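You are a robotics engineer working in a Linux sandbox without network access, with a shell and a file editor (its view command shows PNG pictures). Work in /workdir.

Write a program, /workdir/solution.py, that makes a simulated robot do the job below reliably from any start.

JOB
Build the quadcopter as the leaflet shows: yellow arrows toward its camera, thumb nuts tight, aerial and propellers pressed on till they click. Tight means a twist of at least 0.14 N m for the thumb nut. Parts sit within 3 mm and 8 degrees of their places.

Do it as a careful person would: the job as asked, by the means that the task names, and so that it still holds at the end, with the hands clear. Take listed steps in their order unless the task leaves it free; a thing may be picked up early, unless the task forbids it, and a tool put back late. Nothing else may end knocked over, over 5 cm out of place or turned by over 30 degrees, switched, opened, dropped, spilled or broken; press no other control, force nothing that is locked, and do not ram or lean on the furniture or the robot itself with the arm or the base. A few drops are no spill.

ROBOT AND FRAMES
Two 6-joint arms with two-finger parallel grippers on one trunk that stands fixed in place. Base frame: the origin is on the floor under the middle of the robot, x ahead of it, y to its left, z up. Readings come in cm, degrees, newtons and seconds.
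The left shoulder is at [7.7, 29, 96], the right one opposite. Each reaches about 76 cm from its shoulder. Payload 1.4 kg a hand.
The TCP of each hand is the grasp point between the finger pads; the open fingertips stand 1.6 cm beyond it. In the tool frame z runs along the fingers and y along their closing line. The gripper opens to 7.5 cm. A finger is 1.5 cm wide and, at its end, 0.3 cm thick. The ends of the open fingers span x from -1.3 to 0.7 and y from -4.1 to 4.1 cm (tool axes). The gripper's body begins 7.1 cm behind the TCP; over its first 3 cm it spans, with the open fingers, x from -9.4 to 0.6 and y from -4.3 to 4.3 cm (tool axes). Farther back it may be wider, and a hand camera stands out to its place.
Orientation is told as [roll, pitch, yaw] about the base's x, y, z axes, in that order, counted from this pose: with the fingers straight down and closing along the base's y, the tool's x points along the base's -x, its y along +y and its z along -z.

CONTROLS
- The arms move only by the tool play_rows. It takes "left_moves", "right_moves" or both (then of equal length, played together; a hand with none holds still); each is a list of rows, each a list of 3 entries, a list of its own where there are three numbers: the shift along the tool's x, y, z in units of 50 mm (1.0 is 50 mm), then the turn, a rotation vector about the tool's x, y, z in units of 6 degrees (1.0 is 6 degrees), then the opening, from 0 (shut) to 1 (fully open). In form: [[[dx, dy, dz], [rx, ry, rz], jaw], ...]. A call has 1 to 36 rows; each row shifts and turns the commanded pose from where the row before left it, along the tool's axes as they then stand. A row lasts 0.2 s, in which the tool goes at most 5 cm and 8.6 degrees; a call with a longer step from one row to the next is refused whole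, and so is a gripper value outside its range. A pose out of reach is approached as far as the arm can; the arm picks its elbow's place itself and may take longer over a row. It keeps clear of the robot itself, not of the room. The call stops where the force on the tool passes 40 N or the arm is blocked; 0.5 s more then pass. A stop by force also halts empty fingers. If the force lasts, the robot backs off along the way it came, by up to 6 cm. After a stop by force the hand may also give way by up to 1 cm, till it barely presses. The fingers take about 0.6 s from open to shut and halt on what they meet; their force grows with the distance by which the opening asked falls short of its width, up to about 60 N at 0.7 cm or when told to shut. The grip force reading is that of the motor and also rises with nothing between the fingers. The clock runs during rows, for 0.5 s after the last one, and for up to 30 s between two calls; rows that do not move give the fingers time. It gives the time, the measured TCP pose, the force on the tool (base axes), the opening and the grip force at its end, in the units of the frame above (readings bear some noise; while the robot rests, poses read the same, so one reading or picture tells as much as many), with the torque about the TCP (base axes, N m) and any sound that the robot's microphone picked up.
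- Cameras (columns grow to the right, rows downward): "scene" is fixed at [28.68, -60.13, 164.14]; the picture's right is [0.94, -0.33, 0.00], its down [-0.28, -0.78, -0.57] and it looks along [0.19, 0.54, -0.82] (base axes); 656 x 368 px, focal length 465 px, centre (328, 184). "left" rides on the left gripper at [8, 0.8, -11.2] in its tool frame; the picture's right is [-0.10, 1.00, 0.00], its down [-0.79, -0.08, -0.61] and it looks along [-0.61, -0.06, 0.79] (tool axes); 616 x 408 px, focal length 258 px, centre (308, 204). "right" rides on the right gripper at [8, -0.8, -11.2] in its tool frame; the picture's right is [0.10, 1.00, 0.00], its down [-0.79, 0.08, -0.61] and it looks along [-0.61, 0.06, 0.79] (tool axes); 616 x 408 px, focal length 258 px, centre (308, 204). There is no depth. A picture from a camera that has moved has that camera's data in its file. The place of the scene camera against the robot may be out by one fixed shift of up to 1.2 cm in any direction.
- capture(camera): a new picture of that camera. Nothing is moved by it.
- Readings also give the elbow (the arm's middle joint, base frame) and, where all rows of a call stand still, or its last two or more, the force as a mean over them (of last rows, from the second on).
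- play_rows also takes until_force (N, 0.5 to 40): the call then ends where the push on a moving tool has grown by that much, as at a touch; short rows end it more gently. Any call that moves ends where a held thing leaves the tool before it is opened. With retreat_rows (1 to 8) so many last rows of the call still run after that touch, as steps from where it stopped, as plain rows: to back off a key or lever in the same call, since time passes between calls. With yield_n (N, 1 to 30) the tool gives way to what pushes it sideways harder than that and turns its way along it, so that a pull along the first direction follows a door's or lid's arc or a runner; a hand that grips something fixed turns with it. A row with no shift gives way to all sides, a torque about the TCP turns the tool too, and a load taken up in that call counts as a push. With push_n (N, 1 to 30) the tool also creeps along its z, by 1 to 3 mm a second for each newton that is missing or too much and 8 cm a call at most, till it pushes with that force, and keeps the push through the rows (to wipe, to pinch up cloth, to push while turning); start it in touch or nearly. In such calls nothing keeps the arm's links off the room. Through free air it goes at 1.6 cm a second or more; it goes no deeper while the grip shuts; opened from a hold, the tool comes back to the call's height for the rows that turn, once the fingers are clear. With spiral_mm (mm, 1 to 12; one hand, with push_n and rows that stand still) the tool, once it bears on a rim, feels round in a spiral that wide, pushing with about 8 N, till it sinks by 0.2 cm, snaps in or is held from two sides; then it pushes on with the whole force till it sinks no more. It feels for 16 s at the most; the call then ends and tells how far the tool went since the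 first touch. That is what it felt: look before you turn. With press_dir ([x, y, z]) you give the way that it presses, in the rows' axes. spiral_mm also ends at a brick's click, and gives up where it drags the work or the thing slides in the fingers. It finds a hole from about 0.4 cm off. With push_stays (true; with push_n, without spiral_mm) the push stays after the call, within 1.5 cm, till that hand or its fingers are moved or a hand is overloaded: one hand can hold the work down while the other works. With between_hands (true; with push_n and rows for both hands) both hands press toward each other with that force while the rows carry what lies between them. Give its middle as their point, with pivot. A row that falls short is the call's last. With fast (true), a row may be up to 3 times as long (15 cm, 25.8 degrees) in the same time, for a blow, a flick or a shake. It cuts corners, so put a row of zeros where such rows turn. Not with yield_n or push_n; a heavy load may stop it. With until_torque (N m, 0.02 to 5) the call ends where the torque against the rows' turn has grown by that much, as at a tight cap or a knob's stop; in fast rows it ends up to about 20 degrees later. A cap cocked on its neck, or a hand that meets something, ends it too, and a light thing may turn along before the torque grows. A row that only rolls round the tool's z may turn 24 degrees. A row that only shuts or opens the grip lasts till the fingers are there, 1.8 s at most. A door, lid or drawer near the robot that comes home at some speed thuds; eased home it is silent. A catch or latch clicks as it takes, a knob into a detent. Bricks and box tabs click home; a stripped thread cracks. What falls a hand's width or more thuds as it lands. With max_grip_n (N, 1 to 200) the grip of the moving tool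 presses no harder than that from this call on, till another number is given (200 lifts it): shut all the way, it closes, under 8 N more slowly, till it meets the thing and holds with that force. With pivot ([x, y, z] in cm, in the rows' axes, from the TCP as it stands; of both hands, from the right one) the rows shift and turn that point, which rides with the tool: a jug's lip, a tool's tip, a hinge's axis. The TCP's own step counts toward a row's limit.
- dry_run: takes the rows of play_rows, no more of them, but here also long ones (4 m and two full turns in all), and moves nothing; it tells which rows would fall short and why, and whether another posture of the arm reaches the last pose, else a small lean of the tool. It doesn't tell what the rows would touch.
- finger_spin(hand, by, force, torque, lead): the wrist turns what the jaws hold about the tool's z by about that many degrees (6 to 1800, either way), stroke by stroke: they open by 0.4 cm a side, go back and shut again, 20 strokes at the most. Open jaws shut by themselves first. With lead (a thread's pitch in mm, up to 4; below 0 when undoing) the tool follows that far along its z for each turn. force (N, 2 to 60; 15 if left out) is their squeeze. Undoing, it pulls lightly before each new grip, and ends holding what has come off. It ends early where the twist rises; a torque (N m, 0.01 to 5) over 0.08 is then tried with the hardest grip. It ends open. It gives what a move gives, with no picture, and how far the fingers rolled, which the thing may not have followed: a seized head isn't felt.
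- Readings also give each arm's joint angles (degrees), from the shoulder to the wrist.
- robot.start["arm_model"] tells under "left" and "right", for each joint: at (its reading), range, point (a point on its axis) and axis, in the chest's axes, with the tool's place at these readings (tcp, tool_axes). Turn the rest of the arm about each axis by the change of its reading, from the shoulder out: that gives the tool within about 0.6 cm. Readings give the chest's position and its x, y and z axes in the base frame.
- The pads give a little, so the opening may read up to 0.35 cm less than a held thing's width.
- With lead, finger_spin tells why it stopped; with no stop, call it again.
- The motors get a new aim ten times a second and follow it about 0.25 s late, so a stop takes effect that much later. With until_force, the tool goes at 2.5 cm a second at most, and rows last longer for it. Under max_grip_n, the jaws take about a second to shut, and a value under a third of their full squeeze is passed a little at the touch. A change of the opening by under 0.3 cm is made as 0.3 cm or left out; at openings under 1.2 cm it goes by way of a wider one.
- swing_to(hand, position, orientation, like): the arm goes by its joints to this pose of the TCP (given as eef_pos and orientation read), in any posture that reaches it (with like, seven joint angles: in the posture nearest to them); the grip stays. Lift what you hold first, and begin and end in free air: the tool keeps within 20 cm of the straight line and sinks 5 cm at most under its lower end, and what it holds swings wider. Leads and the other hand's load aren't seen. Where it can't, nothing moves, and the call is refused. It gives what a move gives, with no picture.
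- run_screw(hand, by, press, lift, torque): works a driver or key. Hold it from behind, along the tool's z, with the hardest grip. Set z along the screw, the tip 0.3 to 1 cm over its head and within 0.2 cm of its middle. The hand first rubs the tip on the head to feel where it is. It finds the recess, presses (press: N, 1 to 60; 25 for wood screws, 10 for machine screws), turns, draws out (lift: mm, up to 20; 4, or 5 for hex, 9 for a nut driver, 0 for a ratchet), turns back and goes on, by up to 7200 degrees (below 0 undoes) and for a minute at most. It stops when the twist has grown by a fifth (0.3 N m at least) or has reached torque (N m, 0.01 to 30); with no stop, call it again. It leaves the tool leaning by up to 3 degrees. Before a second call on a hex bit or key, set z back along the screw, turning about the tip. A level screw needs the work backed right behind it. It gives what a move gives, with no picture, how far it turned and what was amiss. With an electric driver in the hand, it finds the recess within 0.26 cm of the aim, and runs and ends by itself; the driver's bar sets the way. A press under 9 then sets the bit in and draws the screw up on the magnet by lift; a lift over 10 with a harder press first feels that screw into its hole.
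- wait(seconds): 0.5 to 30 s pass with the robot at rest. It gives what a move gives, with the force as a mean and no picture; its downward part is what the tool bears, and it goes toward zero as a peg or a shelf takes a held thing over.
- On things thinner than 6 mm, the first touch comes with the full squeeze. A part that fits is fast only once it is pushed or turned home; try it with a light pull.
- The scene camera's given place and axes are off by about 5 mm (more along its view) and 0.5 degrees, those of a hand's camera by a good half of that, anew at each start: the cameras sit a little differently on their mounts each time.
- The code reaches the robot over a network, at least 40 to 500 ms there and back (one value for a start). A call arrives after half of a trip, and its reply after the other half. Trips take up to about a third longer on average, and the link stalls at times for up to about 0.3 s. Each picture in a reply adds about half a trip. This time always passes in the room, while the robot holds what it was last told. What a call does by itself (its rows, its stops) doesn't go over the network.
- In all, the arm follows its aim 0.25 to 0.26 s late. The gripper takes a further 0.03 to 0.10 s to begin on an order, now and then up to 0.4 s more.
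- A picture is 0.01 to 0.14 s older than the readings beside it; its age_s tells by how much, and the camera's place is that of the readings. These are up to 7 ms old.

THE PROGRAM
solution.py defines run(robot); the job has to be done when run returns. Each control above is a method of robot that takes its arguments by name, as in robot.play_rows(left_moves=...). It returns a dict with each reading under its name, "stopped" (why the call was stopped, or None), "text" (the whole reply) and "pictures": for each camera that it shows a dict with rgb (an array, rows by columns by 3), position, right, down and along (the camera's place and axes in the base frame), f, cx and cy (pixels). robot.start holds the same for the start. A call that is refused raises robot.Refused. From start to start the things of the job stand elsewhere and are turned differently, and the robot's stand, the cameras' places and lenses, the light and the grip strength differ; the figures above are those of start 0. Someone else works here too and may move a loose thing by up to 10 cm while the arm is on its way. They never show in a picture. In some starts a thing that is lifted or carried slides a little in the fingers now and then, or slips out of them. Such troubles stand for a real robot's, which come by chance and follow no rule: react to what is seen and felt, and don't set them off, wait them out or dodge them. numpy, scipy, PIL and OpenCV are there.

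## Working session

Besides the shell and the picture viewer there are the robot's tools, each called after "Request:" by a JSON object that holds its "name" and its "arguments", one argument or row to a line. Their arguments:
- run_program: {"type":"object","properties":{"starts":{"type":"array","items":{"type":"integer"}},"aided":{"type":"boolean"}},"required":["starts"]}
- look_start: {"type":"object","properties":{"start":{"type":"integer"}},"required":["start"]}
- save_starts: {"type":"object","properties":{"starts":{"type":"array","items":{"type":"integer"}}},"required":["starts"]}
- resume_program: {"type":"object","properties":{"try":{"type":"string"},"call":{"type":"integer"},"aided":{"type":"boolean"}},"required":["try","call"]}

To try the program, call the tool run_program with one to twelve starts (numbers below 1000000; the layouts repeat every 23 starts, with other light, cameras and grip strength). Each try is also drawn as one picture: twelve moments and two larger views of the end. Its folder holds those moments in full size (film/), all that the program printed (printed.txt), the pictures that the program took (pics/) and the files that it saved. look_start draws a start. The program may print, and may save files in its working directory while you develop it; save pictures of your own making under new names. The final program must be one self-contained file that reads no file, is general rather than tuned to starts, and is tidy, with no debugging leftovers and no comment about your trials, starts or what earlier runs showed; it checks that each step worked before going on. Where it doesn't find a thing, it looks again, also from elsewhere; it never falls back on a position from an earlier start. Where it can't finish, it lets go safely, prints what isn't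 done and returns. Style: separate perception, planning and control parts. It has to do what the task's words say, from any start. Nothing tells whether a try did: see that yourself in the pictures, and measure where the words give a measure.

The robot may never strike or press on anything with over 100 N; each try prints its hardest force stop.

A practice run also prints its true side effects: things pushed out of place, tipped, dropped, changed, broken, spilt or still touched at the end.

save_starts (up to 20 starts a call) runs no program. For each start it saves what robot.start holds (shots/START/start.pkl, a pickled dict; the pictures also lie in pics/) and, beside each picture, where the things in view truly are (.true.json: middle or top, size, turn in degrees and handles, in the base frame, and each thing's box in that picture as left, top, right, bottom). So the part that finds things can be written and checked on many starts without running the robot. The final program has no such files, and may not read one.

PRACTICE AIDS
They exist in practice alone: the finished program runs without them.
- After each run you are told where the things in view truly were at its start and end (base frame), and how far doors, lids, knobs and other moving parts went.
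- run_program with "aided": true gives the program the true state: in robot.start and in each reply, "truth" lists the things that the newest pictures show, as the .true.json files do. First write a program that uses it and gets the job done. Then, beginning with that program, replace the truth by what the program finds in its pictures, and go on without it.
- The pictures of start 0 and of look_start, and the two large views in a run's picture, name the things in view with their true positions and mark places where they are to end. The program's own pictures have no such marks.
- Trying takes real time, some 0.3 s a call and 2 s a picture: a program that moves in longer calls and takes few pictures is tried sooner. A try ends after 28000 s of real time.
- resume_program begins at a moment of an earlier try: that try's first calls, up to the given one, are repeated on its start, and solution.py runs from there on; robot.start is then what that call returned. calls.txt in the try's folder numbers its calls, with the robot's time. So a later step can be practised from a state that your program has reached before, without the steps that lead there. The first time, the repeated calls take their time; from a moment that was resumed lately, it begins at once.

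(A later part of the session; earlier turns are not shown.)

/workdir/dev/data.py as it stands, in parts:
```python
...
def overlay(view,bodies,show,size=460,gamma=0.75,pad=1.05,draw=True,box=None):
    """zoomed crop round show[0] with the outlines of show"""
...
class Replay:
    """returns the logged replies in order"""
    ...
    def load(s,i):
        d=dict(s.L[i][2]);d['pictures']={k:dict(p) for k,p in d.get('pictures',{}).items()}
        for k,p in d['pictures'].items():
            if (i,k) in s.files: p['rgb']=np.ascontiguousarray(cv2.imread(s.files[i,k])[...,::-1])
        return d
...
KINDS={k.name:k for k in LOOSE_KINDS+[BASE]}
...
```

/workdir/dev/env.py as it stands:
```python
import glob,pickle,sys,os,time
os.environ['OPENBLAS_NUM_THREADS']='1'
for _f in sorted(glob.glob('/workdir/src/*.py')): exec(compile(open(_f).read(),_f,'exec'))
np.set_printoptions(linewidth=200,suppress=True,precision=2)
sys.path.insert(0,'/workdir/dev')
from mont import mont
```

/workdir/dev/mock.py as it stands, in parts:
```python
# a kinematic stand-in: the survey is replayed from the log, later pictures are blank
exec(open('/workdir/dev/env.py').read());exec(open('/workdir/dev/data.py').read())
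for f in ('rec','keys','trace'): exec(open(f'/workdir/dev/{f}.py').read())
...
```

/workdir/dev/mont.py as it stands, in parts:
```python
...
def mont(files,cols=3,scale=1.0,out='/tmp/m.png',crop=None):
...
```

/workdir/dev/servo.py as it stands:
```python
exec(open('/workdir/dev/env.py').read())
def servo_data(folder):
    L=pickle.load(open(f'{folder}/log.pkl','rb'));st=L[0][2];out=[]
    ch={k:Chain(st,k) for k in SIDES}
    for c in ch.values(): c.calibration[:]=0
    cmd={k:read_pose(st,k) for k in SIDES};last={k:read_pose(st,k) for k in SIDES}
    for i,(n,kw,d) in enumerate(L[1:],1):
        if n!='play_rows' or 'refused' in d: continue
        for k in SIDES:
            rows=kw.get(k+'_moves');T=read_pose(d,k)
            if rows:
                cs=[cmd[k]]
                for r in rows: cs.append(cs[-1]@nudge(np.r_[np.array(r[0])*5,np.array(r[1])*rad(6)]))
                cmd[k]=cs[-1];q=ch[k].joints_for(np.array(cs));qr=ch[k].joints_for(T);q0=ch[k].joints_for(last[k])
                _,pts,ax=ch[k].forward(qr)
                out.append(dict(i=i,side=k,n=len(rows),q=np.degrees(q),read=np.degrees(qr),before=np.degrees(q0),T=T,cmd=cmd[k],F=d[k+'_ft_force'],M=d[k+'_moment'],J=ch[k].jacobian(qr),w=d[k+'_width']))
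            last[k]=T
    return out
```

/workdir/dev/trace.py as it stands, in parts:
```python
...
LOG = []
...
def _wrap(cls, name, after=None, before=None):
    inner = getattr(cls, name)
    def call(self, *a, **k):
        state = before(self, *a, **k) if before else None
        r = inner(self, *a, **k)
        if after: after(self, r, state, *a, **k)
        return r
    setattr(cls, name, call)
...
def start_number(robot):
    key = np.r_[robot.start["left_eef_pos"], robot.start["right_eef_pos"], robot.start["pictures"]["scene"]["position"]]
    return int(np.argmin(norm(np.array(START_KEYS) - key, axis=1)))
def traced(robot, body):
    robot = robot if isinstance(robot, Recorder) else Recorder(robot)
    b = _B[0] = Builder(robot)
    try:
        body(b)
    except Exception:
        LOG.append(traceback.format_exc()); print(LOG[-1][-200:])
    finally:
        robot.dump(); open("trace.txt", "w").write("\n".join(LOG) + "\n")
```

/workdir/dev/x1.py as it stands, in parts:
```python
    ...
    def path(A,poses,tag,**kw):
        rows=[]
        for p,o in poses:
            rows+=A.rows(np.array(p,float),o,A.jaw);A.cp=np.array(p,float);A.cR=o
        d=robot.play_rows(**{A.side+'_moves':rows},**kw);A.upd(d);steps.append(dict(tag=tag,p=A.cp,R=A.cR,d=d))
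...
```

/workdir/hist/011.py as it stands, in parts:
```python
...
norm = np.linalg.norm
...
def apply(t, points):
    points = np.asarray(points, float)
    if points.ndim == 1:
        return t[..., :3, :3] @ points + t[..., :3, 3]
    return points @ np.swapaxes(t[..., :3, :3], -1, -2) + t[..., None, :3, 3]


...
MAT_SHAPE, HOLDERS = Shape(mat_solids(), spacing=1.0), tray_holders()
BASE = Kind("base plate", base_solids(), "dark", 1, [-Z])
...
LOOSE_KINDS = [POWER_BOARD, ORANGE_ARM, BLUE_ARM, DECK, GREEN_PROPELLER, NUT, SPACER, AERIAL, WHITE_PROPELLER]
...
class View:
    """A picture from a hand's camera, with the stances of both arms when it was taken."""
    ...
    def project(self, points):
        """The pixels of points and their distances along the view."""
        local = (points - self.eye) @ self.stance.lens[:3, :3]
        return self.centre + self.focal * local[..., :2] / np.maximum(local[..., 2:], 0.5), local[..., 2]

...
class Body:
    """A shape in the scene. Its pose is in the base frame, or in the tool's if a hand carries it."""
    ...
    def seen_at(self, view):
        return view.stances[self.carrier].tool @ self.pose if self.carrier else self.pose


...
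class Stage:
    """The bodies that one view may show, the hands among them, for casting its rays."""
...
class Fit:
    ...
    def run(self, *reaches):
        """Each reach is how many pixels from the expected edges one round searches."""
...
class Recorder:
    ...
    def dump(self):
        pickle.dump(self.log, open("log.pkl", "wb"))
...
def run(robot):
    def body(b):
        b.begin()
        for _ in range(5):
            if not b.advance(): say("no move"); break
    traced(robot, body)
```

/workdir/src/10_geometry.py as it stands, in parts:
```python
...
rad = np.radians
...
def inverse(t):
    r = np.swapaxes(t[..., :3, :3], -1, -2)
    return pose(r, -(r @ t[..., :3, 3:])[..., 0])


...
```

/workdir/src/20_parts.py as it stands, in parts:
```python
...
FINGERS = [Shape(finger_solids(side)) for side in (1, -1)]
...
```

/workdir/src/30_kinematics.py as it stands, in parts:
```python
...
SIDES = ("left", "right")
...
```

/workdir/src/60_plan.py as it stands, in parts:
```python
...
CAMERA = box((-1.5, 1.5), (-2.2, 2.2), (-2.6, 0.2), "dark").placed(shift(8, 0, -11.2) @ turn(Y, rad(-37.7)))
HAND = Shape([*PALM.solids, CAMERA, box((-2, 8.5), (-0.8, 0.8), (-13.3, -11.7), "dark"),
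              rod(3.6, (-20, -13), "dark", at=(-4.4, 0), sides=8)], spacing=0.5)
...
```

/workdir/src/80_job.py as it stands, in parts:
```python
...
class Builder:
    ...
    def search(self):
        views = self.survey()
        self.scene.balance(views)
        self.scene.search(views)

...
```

```bash
cd /workdir; for s in 0 1 4; do echo == $s; grep -v -e glide -e measure -e travel runs/011_start$s/trace.txt | cut -c1-150 | sed 's/  */ /g'; done
```

```text
== 0
 45.0 #36 MOVE thumb nut right (48.6,-4.8,77.2) L15 b-0 -> (38.5,-7.4,77.1) L15 b-54 spot cost 5.2
 78.7 #38 refit thumb nut 0.00 [-0.2 -0.3 -0. -0. -0. 0. ]
 78.7 #38 taken False w 3.10/2.10 
 123.8 #74 refit power board 0.48 [ 0.4 -0.2 0.1 0.5 0.4 0.1]
 123.8 #74 refit orange motor arm 0.33 [ 0. 0.1 0.4 0.1 -0.9 0.1]
 123.8 #74 refit orange motor arm 0.37 [-0.5 -0.4 -0.3 -0.3 0.1 -0.1]
 123.8 #74 refit blue motor arm 0.43 [-0.3 -0.1 -0.4 -0.3 0.6 -0.2]
 123.8 #74 refit blue motor arm 0.47 [-0.3 0.1 0.2 0. 0.6 -0.1]
 123.8 #74 refit controller deck 0.40 [ 0.9 0.3 -0.4 0.2 -0.3 0.1]
 123.8 #74 refit green propeller 0.49 [-0.3 0.2 -0.4 -0.1 -0.5 -0.1]
 123.8 #74 refit green propeller 0.46 [ 0.4 0.3 -0.2 -0.6 -0.4 0.1]
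 123.8 #74 refit thumb nut 0.41 [-0.5 0.2 -0.5 -0.6 1. 4.6]
 123.8 #74 refit thumb nut 0.38 [-0.6 0.3 0.8 -0.1 1. -0.1]
 123.8 #74 refit thumb nut 0.37 [ 1. 0.4 -0.4 0.7 -1. 3. ]
 123.8 #74 refit spacer 0.39 [ 0.6 0.1 1. 1.2 -1.7 -3.1]
 123.8 #74 refit spacer 0.38 [-0.2 0.2 0.2 0.2 -0.6 0.3]
 123.8 #74 refit spacer 0.40 [ 0.8 0.2 -0.8 -0.1 -0.4 -0.4]
 123.8 #74 refit spacer 0.36 [-0.9 -0.2 0.6 -1.3 1. -0.7]
 123.8 #74 refit aerial 0.43 [-0. -0.3 -1.1 0.8 -1.5 -0.7]
 123.8 #74 refit white propeller 0.32 [-0.5 0.5 -0.3 0.1 0.5 0.1]
 123.8 #74 refit white propeller 0.34 [ 0.3 -0.4 0.7 -1.9 -1.2 -0.5]
 123.8 #74 SEARCHED; missing []
 123.8 #74 MOVE controller deck right (58.9,-10.7,78.6) L45 b26 -> (50.8,13.8,78.6) L45 b31 spot cost 8.7
 134.8 #76 refit controller deck 0.36 [-2.7 0.6 2.3 -0.1 0.4 0.1]
 136.5 #78 refit controller deck 0.23 [ 1.1 1. -1.3 0.3 -0.7 0.1]
 142.8 #84 taken True w 1.37/1.52 [ 1.6 -0.9 -2.1 0.2 1. 0.5]
 154.6 #91 refit controller deck 0.38 [ 1.5 1.2 2.8 0. -0.1 0.5]
 154.6 #91 MOVE blue motor arm left (37.1,38.7,77.0) L54 b-64 -> (59.3,-2.4,77.8) L45 b-45 rear left blue motor arm cost 3.3
 158.6 #93 refit blue motor arm 0.45 [-0.2 0.4 1.5 -0.3 0.4 0. ]
 160.4 #95 refit blue motor arm 0.41 [ 0.3 -0.8 -0.4 0.1 -0.6 0.3]
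 166.7 #101 taken True w 1.51/1.56 [-0.5 0.5 0.5 0.7 -0.1 -0. ]
 180.7 #114 engaged True
 188.7 #119 lowered True [-0.1 -0.6 1. -0.1 0.1 0.1]
 191.5 #123 FITTED rear left blue motor arm True [ 0.4 0.6 1. 0.7 -1.1 -0.2]
 191.5 #123 MOVE blue motor arm left (54.0,38.0,77.9) L-30 b102 -> (42.7,-10.0,77.4) L-38 b-158 spot cost 9.5
 198.9 #125 refit blue motor arm 0.55 [-0.2 0.5 -0.6 -0.9 -1. 0.3]
 200.9 #127 refit blue motor arm 0.45 [ 0.1 0.2 -0.3 0.3 -0. -0. ]
 207.3 #133 taken True w 1.51/1.56 [-0.2 0.5 1.6 0. -0.9 -0.5]
 227.7 #141 refit blue motor arm 0.53 [ 2.9 1.6 1.6 1. -1.2 -0.1]
 227.7 #141 MOVE blue motor arm right (40.2,-11.0,76.6) L60 b22 -> (59.4,7.5,77.2) L50 b45 rear right blue motor arm cost 4.0
 234.0 #143 refit blue motor arm 0.38 [-2.1 -0.4 -0.5 0.2 0.7 0.3]
 235.9 #145 refit blue motor arm 0.26 [ 0.6 0.5 -0.4 0.7 0.1 0. ]
 244.0 #151 taken False w 2.12/1.56 
== 1
 55.6 #36 MOVE spacer left (46.2,5.7,77.3) L5 b-9 -> (39.7,5.0,77.2) L5 b-54 spot cost 4.2
 91.4 #38 refit spacer 0.46 [-0.4 -1.1 -0.3 -0.2 -0.4 -8.8]
 94.3 #40 refit spacer 0.45 [-0.4 0.1 2.1 -0.1 -0.7 -1.1]
 101.8 #46 taken True w 1.13/1.27 [ 4.7 0.5 2.5 0.1 -0.4 -0.1]
 111.4 #52 refit spacer 0.51 [ 0.7 0.6 -0. -0.7 -0.4 -0.5]
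 111.4 #52 MOVE orange motor arm left (61.0,10.5,77.1) L41 b34 -> (49.3,2.3,77.7) L50 b-45 front right orange motor arm cost 3.5
 119.3 #54 refit orange motor arm 0.31 [0.4 3.1 0.6 0.3 0.5 0. ]
 121.8 #56 refit orange motor arm 0.27 [-0.1 0.2 -0.1 -0.2 -0.2 0.2]
 128.1 #61 taken True w 1.51/1.56 [ 0.2 0.2 -1. 0.3 0.1 -0.2]
 144.6 #74 engaged True
 158.5 #82 lowered False [-0.4 0.2 1.9 0. -0. -0.1]
 161.7 #86 FITTED front right orange motor arm True [0.3 0. 1.1 0.5 0.2 0.1]
 161.7 #86 MOVE power board right (66.3,-11.6,77.1) L45 b34 -> (50.7,11.1,77.0) L45 b27 spot cost 13.0
 167.2 #88 refit power board 0.32 [-0.5 -1.2 0.7 0.3 -0.2 0. ]
 169.9 #90 refit power board 0.27 [-0. -0. 0.1 0. -0.1 0. ]
 175.1 #94 taken True w 3.31/3.36 [-0.5 -0.5 -0.1 -0.2 -0.8 0. ]
 187.5 #101 refit power board 0.31 [ 0.8 0.8 2.2 0.3 -0.1 -0.1]
 187.5 #101 MOVE blue motor arm left (54.2,33.4,77.9) L46 b-90 -> (59.6,-8.0,77.8) L45 b-45 rear left blue motor arm cost 4.3
 192.5 #103 refit blue motor arm 0.00 [-2.2 -1.8 -0.7 -1.7 0.6 1.9]
 192.5 #103 taken False w 2.52/1.56 
 248.7 #139 refit orange motor arm 0.30 [-0.3 -0.3 0.2 -0. -0. -0.3]
 248.7 #139 refit blue motor arm 0.33 [-0.8 0.2 1.3 0.3 0.1 -0. ]
 248.7 #139 refit controller deck 0.26 [-0.7 0.4 0.7 -0.1 0.2 0. ]
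 248.7 #139 refit green propeller 0.44 [-0.1 -1.1 1.4 2.6 0.8 0.7]
 248.7 #139 refit green propeller 0.45 [-0. -0.2 1.1 0.2 0.3 -0. ]
 248.7 #139 refit thumb nut 0.47 [ 0.4 0.1 -0.2 0. 0.4 1.7]
 248.7 #139 refit thumb nut 0.41 [-0. 0.4 -0.1 1.1 -0.2 -2.2]
 248.7 #139 refit thumb nut 0.42 [ 0.6 0.3 -0.4 -0.1 -0.4 1.1]
 248.7 #139 refit thumb nut 0.45 [-0.2 0.1 0.1 0.1 0.1 -1. ]
 248.7 #139 refit spacer 0.36 [ 0.4 0.3 0.4 1.4 -1.9 -0.5]
 248.7 #139 refit spacer 0.31 [-0.9 0. 0.1 -0.5 1.5 -0.3]
 248.7 #139 refit spacer 0.37 [-0.3 0.8 -0.2 2.1 1. -1. ]
 248.7 #139 refit aerial 0.40 [-1.2 -0.3 1.3 0.5 0.1 -0.1]
 248.7 #139 refit white propeller 0.44 [-0.4 -0.3 0.3 -0.4 -0.6 0.1]
 248.7 #139 refit white propeller 0.43 [-0.5 0.3 0.3 0.3 0.1 0.1]
 248.7 #139 refit spacer 0.31 [-1.5 0.5 0.8 0.3 1.4 -8. ]
 248.7 #139 refit power board 0.44 [ 0.8 1.4 -1.4 -0.3 0.3 -0.1]
 248.7 #139 SEARCHED; missing []
 248.7 #139 MOVE blue motor arm left (40.4,36.0,78.0) L45 b-64 -> (59.6,-8.0,77.8) L45 b-45 rear left blue motor arm cost 7.6
 257.3 #141 refit blue motor arm 0.41 [ 0.8 -0.5 0.6 -0. 0.1 0.5]
 259.8 #143 refit blue motor arm 0.39 [ 0.2 -0.2 -0.2 -0. -0.4 -0. ]
 267.8 #149 taken True w 1.51/1.56 [ 2.1 0.1 1.1 0.4 0.2 -1.5]
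 287.6 #164 engaged True
 294.0 #167 lowered True [ 0.1 -0.3 1.4 0.1 -0.1 -0. ]
 297.4 #171 FITTED rear left blue motor arm True [ 0.2 -0.5 1.1 0.3 -0.5 -0.3]
== 4
 46.1 #36 MOVE blue motor arm left (40.6,30.1,77.3) L50 b-89 -> (59.9,-11.3,77.2) L50 b-44 rear left blue motor arm cost 4.0
 79.8 #38 refit blue motor arm 0.35 [-1.2 0.4 0.7 -0.2 0.3 0.1]
 81.7 #40 refit blue motor arm 0.32 [0.1 1.2 0.5 0.1 0.4 0. ]
 88.0 #46 taken True w 1.52/1.56 [-0.2 0.8 0.1 0.2 -0.2 0.4]
 104.9 #61 engaged True
 111.7 #65 lowered True [2.1 1.7 1. 0.4 0.1 0.2]
 114.5 #69 FITTED rear left blue motor arm True [ 0.3 0.5 0.8 -0.1 -0.6 -0.3]
 114.5 #69 MOVE blue motor arm left (54.7,28.2,77.9) L-21 b91 -> (43.8,0.2,77.0) L-28 b-154 spot cost 7.0
 122.3 #71 refit blue motor arm 0.53 [-1.4 0.8 -0.5 -0.7 -0.1 0.2]
 124.3 #73 refit blue motor arm 0.45 [ 0. 0.4 -0.5 0.1 -0. -0. ]
 130.9 #79 taken True w 1.52/1.56 [ 0.2 -0.2 0.8 0.6 1.1 0.8]
 147.2 #87 refit blue motor arm 0.51 [ 0.3 1.9 1.1 0.6 -0.9 0.7]
 147.2 #87 MOVE blue motor arm right (41.9,-0.6,77.0) L49 b27 -> (59.7,-3.0,77.9) L40 b46 rear right blue motor arm cost 3.8
 153.7 #89 refit blue motor arm 0.41 [ 1.6 -0.1 0. -0.3 -0.1 -0.3]
 155.7 #91 refit blue motor arm 0.26 [ 0.7 0.2 -0.4 -0.1 -0.1 -0. ]
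 159.8 #95 taken True w 1.51/1.56 [ 0.7 -0.5 0.5 -0. -0.2 -0.2]
 174.5 #110 engaged True
 185.7 #118 lowered False [ 0.2 -0.1 1.9 -0. 0.2 0. ]
 188.6 #122 FITTED rear right blue motor arm True [-0.2 0.1 1.2 -0.2 -0.5 0.2]
 188.6 #122 MOVE orange motor arm left (68.5,32.2,77.0) L40 b7 -> (50.2,-1.8,77.7) L50 b-44 front right orange motor arm cost 3.4
 193.3 #124 refit orange motor arm 0.32 [-1.1 1. 0.3 0.5 0.2 -0.2]
 195.3 #126 refit orange motor arm 0.26 [-0.2 0. -0.1 -0.1 0.1 0.1]
 199.5 #130 taken True w 1.50/1.56 [ 1.8 0.4 0.7 0.2 0.8 -0.1]
 249.1 #180 engaged False
 251.9 #184 FITTED front right orange motor arm True [ 3.4 -2.7 59.1 -2. 0.7 0.1]
 251.9 #184 MOVE orange motor arm left (59.0,3.0,79.4) L53 b-79 -> (37.7,0.1,79.2) L52 b-68 spot cost 8.3
 255.9 #186 refit orange motor arm 0.18 [-1.3 0.5 0.8 1. 2.2 -0.2]
 258.0 #188 refit orange motor arm 0.11 [ 0.3 -1.3 -1. -0.6 -0.8 0.1]
 264.7 #194 taken True w 2.69/2.72 [-2.3 4.6 6.6 -0.1 -4.1 4.3]
 274.0 #200 refit orange motor arm 0.34 [-5.2 4.9 0.4 -0.6 1.6 1.3]
```

```bash
cd /workdir; sed -n '/199.5 #130/,/249.1/p' runs/011_start4/trace.txt | cut -c1-150 | sed 's/  */ /g' | head -32; sed -n '/227.7 #141 MOVE/,$p' runs/011_start0/trace.txt | cut -c1-150 | sed 's/  */ /g'; ls runs/011_start4/pics | tr '\n' ' ' | cut -c1-300; cat dev/mont.py
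```

```text
 199.5 #130 taken True w 1.50/1.56 [ 1.8 0.4 0.7 0.2 0.8 -0.1]
 203.6 #131 travel left True [-0.8 2.8 -1.3 0.2 0.5 0.4] other (51.0,-13.7,82.9) L19 b-12
 204.9 #132 glide [ 0.8 -2.8 -8.7 -0.2 -0.5 -0.4] miss [-0.4 1.4 -3.8 0.3 0.5 0. ] F [-1. 0.7 0.5] 
 204.9 #134 measure [0.18] [-0.8 -0.5 -0.7 0.2 -0.6 0.4] fix [-0.7 1.4 0.8 -0.1 0. -0.1] [-0.1 -0.1 -1. 0.2 -0.1 0.2]
 206.8 #135 glide [-1. -1.6 -4.4 -0.1 0.1 0.2] miss [-1.7 -0.7 -1. 0.3 0.1 -0.3] F [-1.1 1.2 0.2] 
 206.8 #137 measure [0.16] [ 0.5 -0.6 -0.4 0.4 0. 0.4] fix [-1.1 1.4 1.1 -0.2 0.2 -0.2] [-0.1 -0. -1.2 0.2 -0.1 0.1]
 208.7 #138 glide [ 2. 0.9 -0.9 -0.4 -0.3 0.7] miss [-0.6 0.3 -1.1 0.2 0.3 -0.2] F [-2.6 0.1 0.1] 
 209.8 #139 glide [ 0.6 -0.3 1.1 -0.2 -0.3 0.2] miss [ 0.3 -0.5 0.9 -0. -0. 0.1] F [-1.8 0.8 -0.5] 
 210.9 #140 glide [-0.3 0.5 -0.9 0. 0. -0.1] miss [ 0.2 -1.3 0.6 -0.1 -0.3 0. ] F [-1.5 1.3 -0.1] 
 212.2 #141 glide [-0.2 1.3 -3.6 0.1 0.3 -0. ] miss [ 0.7 -0.8 0.4 -0. -0.2 0.1] F [-0.8 0.8 0.3] 
 213.5 #142 glide [-0.7 0.8 -3.4 0. 0.2 -0.1] miss [ 1.6 -1.1 3. -0.3 -0.5 0.1] F [-0.2 -1. 1.4] 
 215.0 #143 glide [-1.6 1.1 -6. 0.3 0.5 -0.1] miss [ 3.5 -1.8 5.3 -0.5 -0.9 0. ] F [ 0.7 -1.2 2.7] 
 215.0 #145 measure [0.18] [ 0.2 0.5 0. -0.1 0. -0.2] fix [-1.7 -0.9 1.2 -0. 0. -0.1] [ 0. -0.1 -1.1 0.1 -0.1 0.1]
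 217.1 #146 glide [ 0. 0. 9. 0. 0. -0.] miss [-0. 0.8 0.5 0. 0.4 -0.1] F [ 0.6 -0.4 -0.9] 
 218.2 #147 glide [-2.5 2.6 -4.1 0.7 0.5 0.1] miss [-2.7 3.4 -3.7 0.3 0.8 0.1] F [ 0.4 -0.4 -0.1] 
 218.2 #149 measure [0.19] [-0.1 -0.3 -0.1 0.1 0. 0.1] fix [-1. -1.1 1.2 0. 0.1 -0.1] [-0. -0.1 -0.9 0.1 -0.1 0.1]
 220.1 #150 glide [ 3.4 -3.3 2.1 -0.3 -0.9 0.1] miss [ 0.6 -1.9 0.6 -0.3 -0. -0.3] F [-5.8 3.9 0.6] 
 221.2 #151 glide [-0.6 1.9 -0.6 0.3 0. 0.3] miss [-0. 0.4 0.5 0.1 0. 0.1] F [ 2.7 -1.8 -0.8] 
 222.6 #152 glide [ 0. -0.4 -3.5 -0.1 -0. -0.1] miss [ 0.5 -0.6 0.4 -0.2 0.1 -0.2] F [-1.9 1.3 0.2] 
 223.9 #153 glide [-0.5 0.6 -3.4 0.2 -0.1 0.2] miss [ 1.6 -1.7 3. -0.3 -0.3 -0.1] F [-0.9 1.9 1.1] 
 225.4 #154 glide [-1.6 1.7 -6. 0.3 0.3 0.1] miss [ 3.3 -2.8 5.6 -0.8 -0.9 -0.2] F [-0.2 -0.4 1.7] 
 225.4 #156 measure [0.17] [-0.1 -0.3 -0.2 0.6 -0.2 -0.2] fix [-1. 0.8 1.3 -0.2 -0. -0.1] [ 0.1 -0.1 -1. 0.1 -0.1 0.1]
 227.4 #157 glide [ 0. 0. 9. 0. -0. 0.] miss [-0.7 0.1 0.7 0. 0.2 -0.1] F [ 0.8 0.5 -1.4] 
 228.6 #158 glide [-3.9 1.3 -4.3 1.2 0.6 0.5] miss [ 0.2 0.6 -0.1 -0.2 0.2 0.1] F [ 0.7 -0.7 -0.7] 
 228.6 #160 measure [0.17] [-0.1 -0.3 -0.4 0.2 -0.2 0.1] fix [-0.8 1.3 1.3 -0.3 0.1 -0.1] [ 0.2 0.1 -1. 0.2 -0.1 0.1]
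 230.4 #161 glide [-0.1 -1.2 -2. 0.3 -0.2 -0. ] miss [ 1.3 0.8 0.9 -0.1 -0.2 0.1] F [-1.2 1. -0.3] 
 231.6 #162 glide [-1.3 -0.8 -0.9 0.1 0.2 -0.1] miss [-0.3 1.1 -0.3 0.1 0.2 0.1] F [-0.3 0.2 -0.2] 
 232.7 #163 glide [ 0.3 -1.1 0.3 -0.1 -0.2 -0.1] miss [ 1.3 -0.8 1.6 -0.2 -0.4 -0.1] F [1. 0.3 0.5] 
 234.0 #164 glide [-1.3 0.8 -4.6 0.2 0.4 0.1] miss [ 0.5 0.5 -0.2 0. 0. -0. ] F [-3. 2.9 1.6] 
 235.3 #165 glide [-0.5 -0.5 -2.8 -0. -0. 0. ] miss [ 0. -0.1 2.6 -0. -0.1 -0. ] F [-1.4 1.6 2.3] 
 236.9 #166 glide [-0. 0.1 -5.6 0. 0.1 0. ] miss [ 0.4 0.2 5.3 -0. -0.1 -0. ] F [-2.6 2.5 4.1] 
 236.9 #168 measure [0.18] [-0.2 -0.7 0.4 0.1 0.1 0.3] fix [-1.6 1.1 1. -0.2 0.1 -0.2] [ 0.4 0.1 -0.9 0.1 -0.1 0. ]
 227.7 #141 MOVE blue motor arm right (40.2,-11.0,76.6) L60 b22 -> (59.4,7.5,77.2) L50 b45 rear right blue motor arm cost 4.0
 234.0 #142 travel right True [ 1.3 -1.4 0.7 -0. -0.1 -0. ] other (44.1,40.0,96.0) L15 b-0
 234.0 #143 refit blue motor arm 0.38 [-2.1 -0.4 -0.5 0.2 0.7 0.3]
 235.9 #144 glide [ -3.3 1.1 -23.6 0.2 0.8 0.3] miss [ 7.1 6.2 9.8 1.7 -2.6 0.1] F [0.3 0.3 5.1] 
 235.9 #145 refit blue motor arm 0.26 [ 0.6 0.5 -0.4 0.7 0.1 0. ]
 237.9 #146 glide [ -6.5 -5.8 -18.2 -1. 2.8 0. ] miss [ 1.7 4.3 2.6 1.2 -0.7 0.8] F [ 0.3 -0.1 -3.4] 
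 238.9 #147 glide [-1.7 -4.3 -2.6 -1.2 0.7 -0.8] miss [ 1. 2.8 2.4 0.6 -0.3 0.4] F [ 0.5 0.3 -3.6] 
 240.0 #148 glide [-1. -2.8 -2.4 -0.6 0.3 -0.4] miss [ 0.8 2.1 1.9 0.3 -0.2 0.2] F [ 0.1 -0.5 2. ] 
 244.0 #151 glide [ 0. 0. 30. 0. -0. 0.] miss [-1.2 -4.1 -3.3 -0.7 0.9 -0.4] F [-0.1 0.7 -1.2] 
 244.0 #151 taken False w 2.12/1.56 
000_left.json 000_left.png 000_right.json 000_right.png 000_scene.json 000_scene.png 002_left.json 002_left.png 003_right.json 003_right.png 006_left.json 006_left.png 007_right.json 007_right.png 009_left.json 009_left.png 010_right.json 010_right.png 013_left.json 013_left.png 014_right.json 014_r
import sys,cv2,numpy as np,glob,os
def mont(files,cols=3,scale=1.0,out='/tmp/m.png',crop=None):
    ims=[]
    for f in files:
        im=cv2.imread(f) if isinstance(f,str) else f
        if crop: im=im[crop[1]:crop[3],crop[0]:crop[2]]
        im=cv2.resize(im,None,fx=scale,fy=scale,interpolation=cv2.INTER_CUBIC if scale>1 else cv2.INTER_AREA)
        if isinstance(f,str): cv2.putText(im,os.path.basename(f)[:-4],(3,14),0,0.5,(0,255,255),1)
        ims.append(im)
    h=max(i.shape[0] for i in ims);w=max(i.shape[1] for i in ims)
    ims=[np.pad(i,((0,h-i.shape[0]),(0,w-i.shape[1]),(0,0))) for i in ims]
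    while len(ims)%cols: ims.append(np.zeros_like(ims[0]))
    cv2.imwrite(out,np.vstack([np.hstack(ims[i:i+cols]) for i in range(0,len(ims),cols)]))
if __name__=='__main__':
    a=sys.argv[1:];cols=int(a[0]);sc=float(a[1]);crop=None
    if ',' in a[2]: crop=[int(x) for x in a[2].split(',')];a=a[1:]
    mont(a[2:],cols,sc,crop=crop)
```

```bash
cd /workdir; cat >> dev/trace.py <<'E'
SNAPS = {}
_SHAPES = {id(k.shape): k.name for k in LOOSE_KINDS + [BASE]} | {id(MAT_SHAPE): "mat"} | {id(s): k for k, (s, _) in enumerate(HOLDERS)}
def _mark(s, r, st, *hands):
    for k, v in enumerate(r): v.call = len(s.robot.log) - len(r) + k
_wrap(Rig, "look", _mark)
def _snap(s, r, st, *a):
    for v in s.views:
        if hasattr(v, "call"):
            SNAPS[v.call] = dict(side=v.side, mat=v.mat_colour, stances={k: (x.tool, x.lens, x.width) for k, x in v.stances.items()}, free=[s.bodies.index(b) for b in s.unknowns.beliefs if b in s.bodies],
                                 bodies=[(_SHAPES[id(b.shape)], b.pose, b.carrier) for b in s.bodies])
_wrap(Fit, "run", _snap)
E
sed -i 's/robot.dump(); open/robot.dump(); pickle.dump(SNAPS, open("snaps.pkl", "wb")); open/' dev/trace.py
cat > dev/show.py <<'E'
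# show.py folder call[:kind|:all][:half size px] ...   overlays from snaps.pkl -> /tmp/m.png
exec(open('/workdir/dev/env.py').read());exec(open('/workdir/dev/data.py').read())
import types
def snap_view(r,S,c):
    s=S[c];st={k:types.SimpleNamespace(tool=t,lens=l,width=w,side=k) for k,(t,l,w) in s['stances'].items()}
    v=View(r.load(c)['pictures'][s['side']],s['side'],st);v.mat_colour=s['mat']
    B=[Body(MAT_SHAPE if n=='mat' else HOLDERS[n][0] if isinstance(n,int) else KINDS[n].shape,p,cr,KINDS.get(n)) for n,p,cr in s['bodies']]
    return v,B,[B[i] for i in s['free']]
if __name__=='__main__':
    folder=glob.glob(f'/workdir/runs/{sys.argv[1].split("_")[0]}_start{sys.argv[1].split("_")[1]}')[0];r=Replay(folder);S=pickle.load(open(folder+'/snaps.pkl','rb'));ims=[]
    for a in sys.argv[2:]:
        c,*o=a.split(':');c=int(c)
        if c not in S:
            d=r.load(c)['pictures'];im=cv2.resize(next(iter(d.values()))['rgb'][...,::-1],(500,331))
        else:
            v,B,F=snap_view(r,S,c);st=Stage(v,B);show=[b for b in B if b.kind and norm(apply(b.seen_at(v),b.shape.middle)-apply(F[0].seen_at(v),F[0].shape.middle))<14]
            box=None
            if len(o)>0 and o[0]:
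                p=np.array([float(x) for x in o[0].split(',')]);box=(*v.project(apply(F[0].seen_at(v),p[:3]))[0],p[3]*v.focal/v.project(apply(F[0].seen_at(v),p[:3]))[1])
            im=overlay(v,B,F[:1]+[b for b in show if b is not F[0]],500,pad=1.3,box=box,draw='raw' not in o)
        cv2.putText(im,str(c),(3,14),0,.5,(0,255,255),1);ims.append(im)
    mont(ims,min(3,len(ims)))
E
cat > /tmp/rp.py <<'E'
import sys,os,glob
os.environ['OPENBLAS_NUM_THREADS']='1'
folder=os.path.abspath(sys.argv[1]);src=open(sys.argv[2]).read();tr=open('/workdir/dev/trace.py').read()
exec(src);exec(tr[tr.index('SNAPS = {}'):]);exec(open('/workdir/dev/data.py').read())
os.chdir('/tmp');run(Replay(folder));pickle.dump(SNAPS,open(folder+'/snaps.pkl','wb'));print(LOG[-1])
E
python3 /tmp/rp.py runs/011_start4 hist/011.py & python3 /tmp/rp.py runs/011_start0 hist/011.py; wait; python3 dev/show.py 011_4 136:0,0,0,4 137:0,0,0,4 144:0,0,0,4 145:0,0,0,4 136 137
```

```text
 274.0 #200     refit orange motor arm 0.34 [-5.2  4.9  0.4 -0.6  1.6  1.3]
 244.0 #151   taken False w 2.12/1.56 
```

View /tmp/m.png

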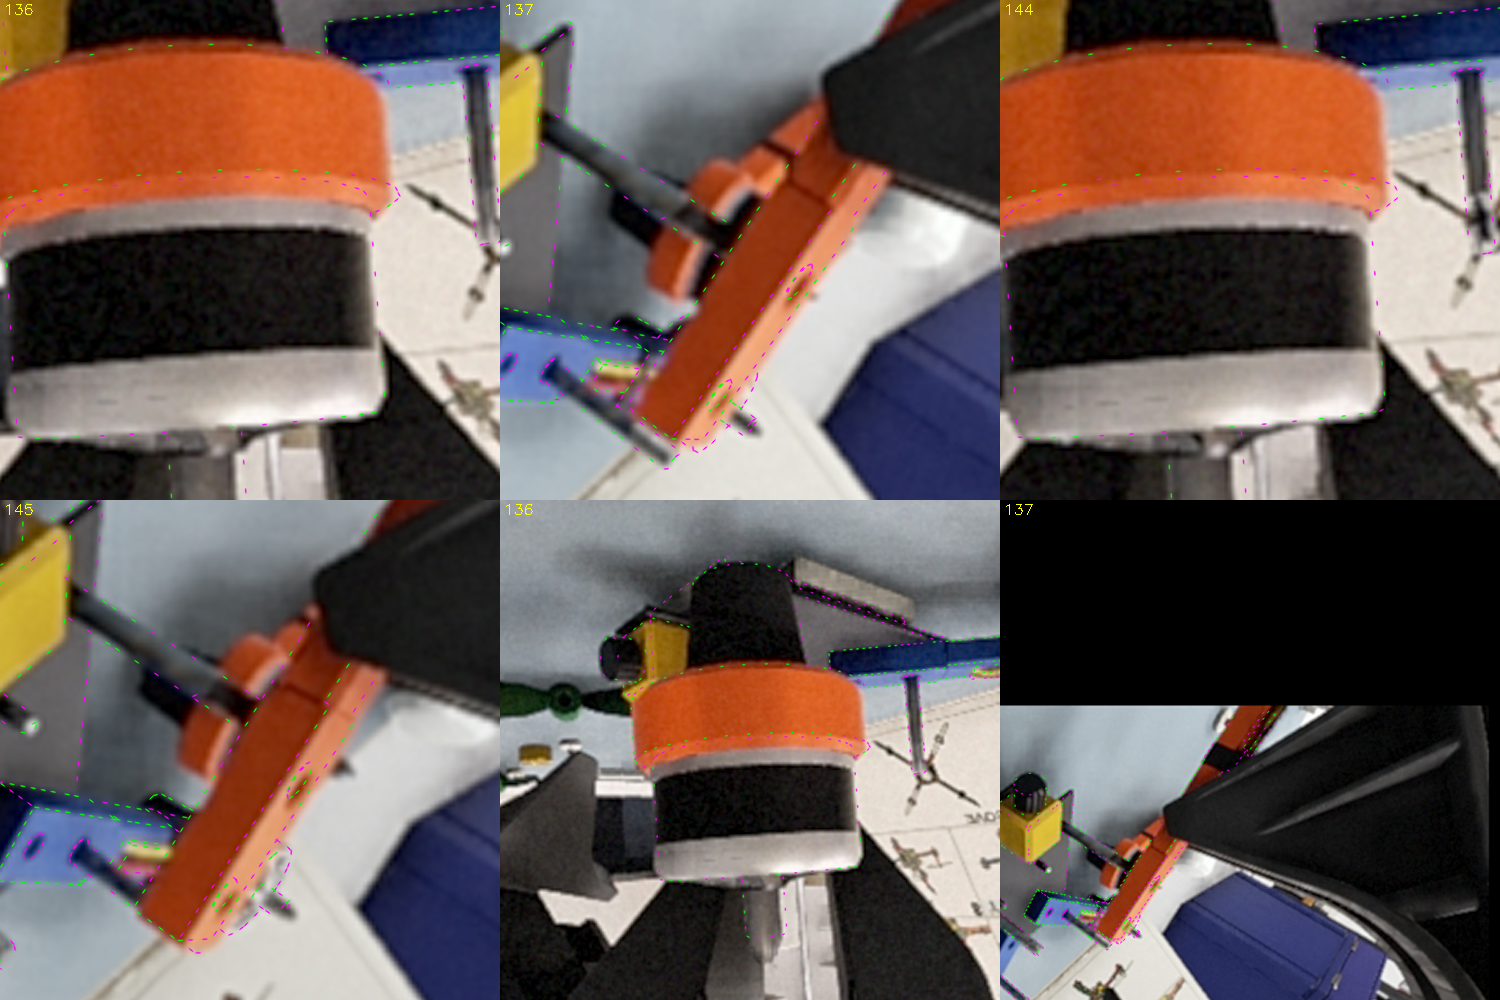

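```bash
cd /workdir; ls runs/011_start0/film | tr '\n' ' '; python3 - <<'E'
exec(open('/workdir/dev/env.py').read());exec(open('/workdir/dev/data.py').read())
S=pickle.load(open('runs/011_start0/snaps.pkl','rb'))
for c in (143,145):
    t,l,w=S[c]['stances']['right'];print('tool',t[:3,3],'lens',l[:3,3],'cam low',apply(t,CAMERA.corners)[:,2].min(), apply(t,HAND.corners)[:,2].min())
    print([(n,p[:3,3]) for n,p,_ in S[c]['bodies'] if norm(p[:2,3]-l[:2,3])<9])
r=Replay('runs/011_start0');mont([r.files[143,'right'],r.files[145,'right'],cv2.imread(sorted(glob.glob('runs/011_start0/film/*'))[-1])],2)
E
```

```text
00_0s.png 01_15s.png 02_32s.png 03_42s.png 04_93s.png 05_104s.png 06_124s.png 07_143s.png 08_172s.png 09_192s.png 10_226s.png 11_244s.png tool [ 40.36 -11.17  79.65] lens [ 28.42 -16.96  78.59] cam low 76.53620752922636 76.53620752922636
[]
tool [ 40.74 -10.43  78.28] lens [ 28.88 -16.26  76.64] cam low 74.44686100866195 74.44686100866195
[]
```

View /tmp/m.png

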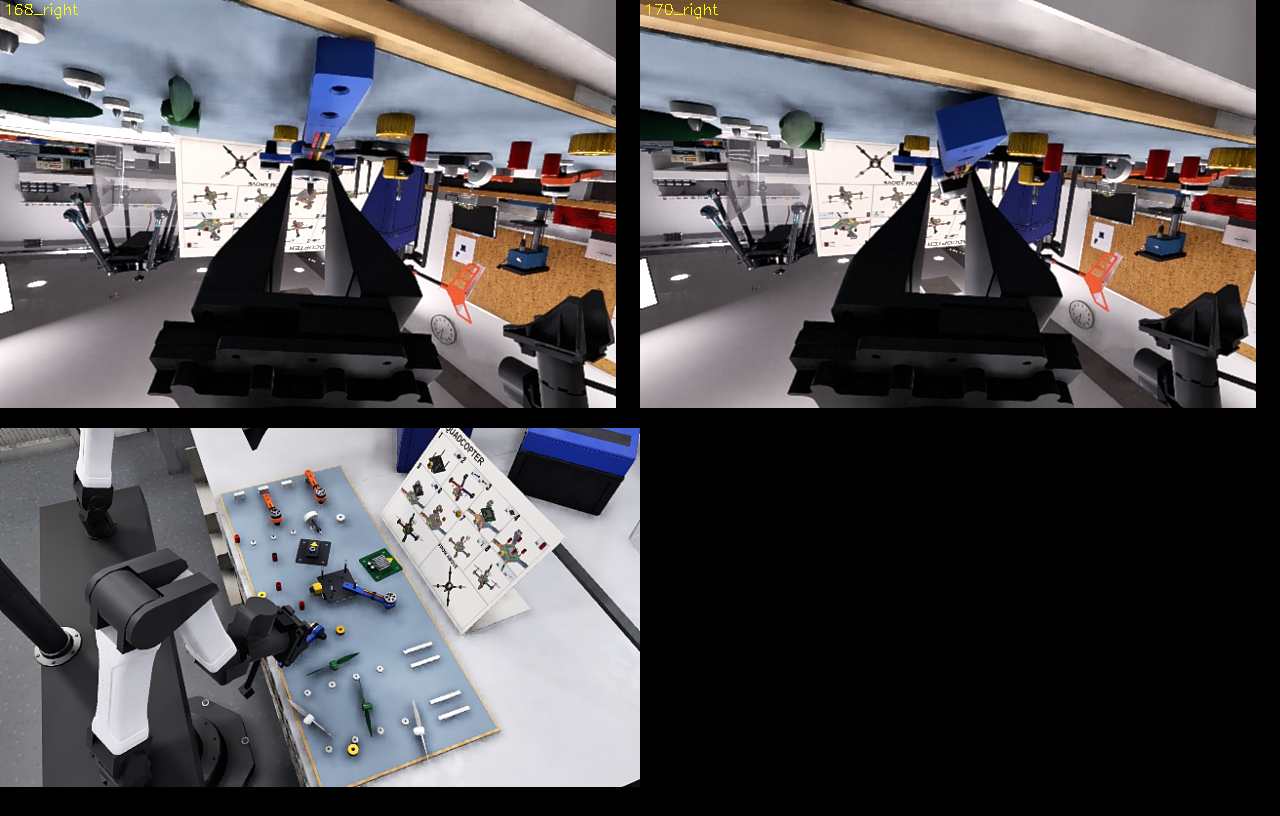

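```bash
cd /workdir; cat > /tmp/f1.py <<'E'
import sys;sys.argv=['x'];__name__='x'
exec(open('/workdir/dev/show.py').read())
r=Replay('runs/011_start0');S=pickle.load(open('runs/011_start0/snaps.pkl','rb'));ims=[]
for c in (143,145):
    v,B,F=snap_view(r,S,c);st=Stage(v,B);im=overlay(v,B,F,700,box=(320,150,110),gamma=.55)
    k=700/220
    for b in st.bodies[len(B):]:
        if b.carrier==v.side and b.shape in FINGERS:
            for p in v.project(apply(b.seen_at(v),b.shape.edge_points))[0]: cv2.circle(im,tuple(((p-[320,150])*k+350).astype(int)),1,(0,255,255),-1)
    ims.append(im);t=v.stance.tool;print(v.stance.width,inverse(t)@F[0].pose)
mont(ims,2)
E
python3 /tmp/f1.py
```

```text
2.02 [[-0.64 -0.01 -0.77  5.12]
 [ 0.    1.   -0.02  0.22]
 [ 0.77 -0.02 -0.64 -0.5 ]
 [ 0.    0.    0.    1.  ]]
2.05 [[-0.6  -0.   -0.8   4.16]
 [-0.    1.   -0.   -0.33]
 [ 0.8   0.   -0.6  -1.92]
 [ 0.    0.    0.    1.  ]]
```

View /tmp/m.png

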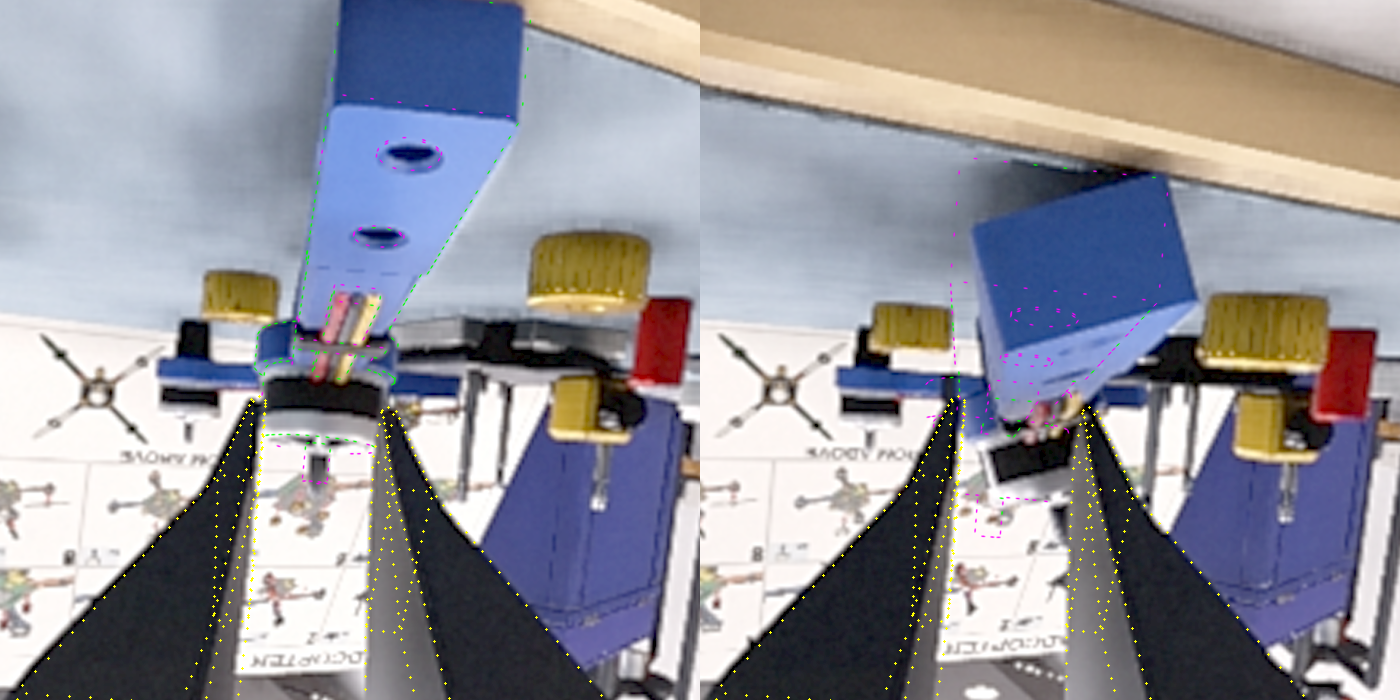

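```bash
cd /workdir; cat > /tmp/s4.py <<'E'
exec(open('/workdir/dev/servo.py').read())
from scipy.optimize import minimize
import re
ALL=[]
for s in (0,1,2,4):
    D=servo_data(f'runs/011_start{s}');T=open(f'runs/011_start{s}/trace.txt').read().splitlines()
    # free glides only: drop those inside engage/lower that go below the tips
    contact=set();on=False
    for l in T:
        i=int(re.search(r'#(\d+)',l).group(1))
        if 'measure' in l: on=True
        if 'FITTED' in l: on=False
        if on and 'glide' in l:
            v=np.array(re.search(r'glide \[(.*?)\]',l).group(1).split(),float)
            if v[2]<-2.5 and 'measure' not in prev: contact.add(i)
        prev=l
    for o in D: o['free']=o['i'] not in contact and not (s==0 and o['i']>143) and not (s==4 and o['i']>180)
    for k in SIDES: ALL.append([o for o in D if o['side']==k])
def run(p,show=False):
    f=np.abs(p[:6]);g0,g1=p[6:8];E=[]
    for D in ALL:
        b=np.zeros(6);last=None
        for o in D:
            q=o['before'].copy()
            for c in o['q']: q=np.clip(q,c-b-f,c-b+f)
            e=o['read']-q;big=o['n']>8
            if not big and o['free'] and o['i']>36 and o['n']>1: E.append(o['J']@rad(e))
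            if o['free']: b=b-(g0 if big else g1)*e
    E=np.array(E)[:,:3]*10
    if show: print(p,len(E),'rms',np.sqrt((E**2).mean(0)),'med',np.median(np.abs(E),0))
    return np.sqrt(1+(E**2*[1,1,.4]).sum(1)).mean()
p0=np.r_[.12,.35,.45,.3,.19,.19,0,0];run(p0*0,1);run(p0,1);p0[6:]=.5;run(p0,1)
r=minimize(run,p0,method='Powell',options=dict(maxfev=900));run(r.x,1)
E
python3 /tmp/s4.py
```

```text
[0. 0. 0. 0. 0. 0. 0. 0.] 186 rms [1.99 1.87 4.85] med [1.36 1.28 2.98]
[0.12 0.35 0.45 0.3  0.19 0.19 0.   0.  ] 186 rms [2.01 1.62 3.62] med [1.55 1.01 1.98]
[0.12 0.35 0.45 0.3  0.19 0.19 0.5  0.5 ] 186 rms [1.61 1.13 2.45] med [1.03 0.74 1.54]
[0.06 0.42 0.1  0.1  0.12 0.09 0.75 0.74] 186 rms [1.04 0.8  1.97] med [0.61 0.53 1.  ]
```

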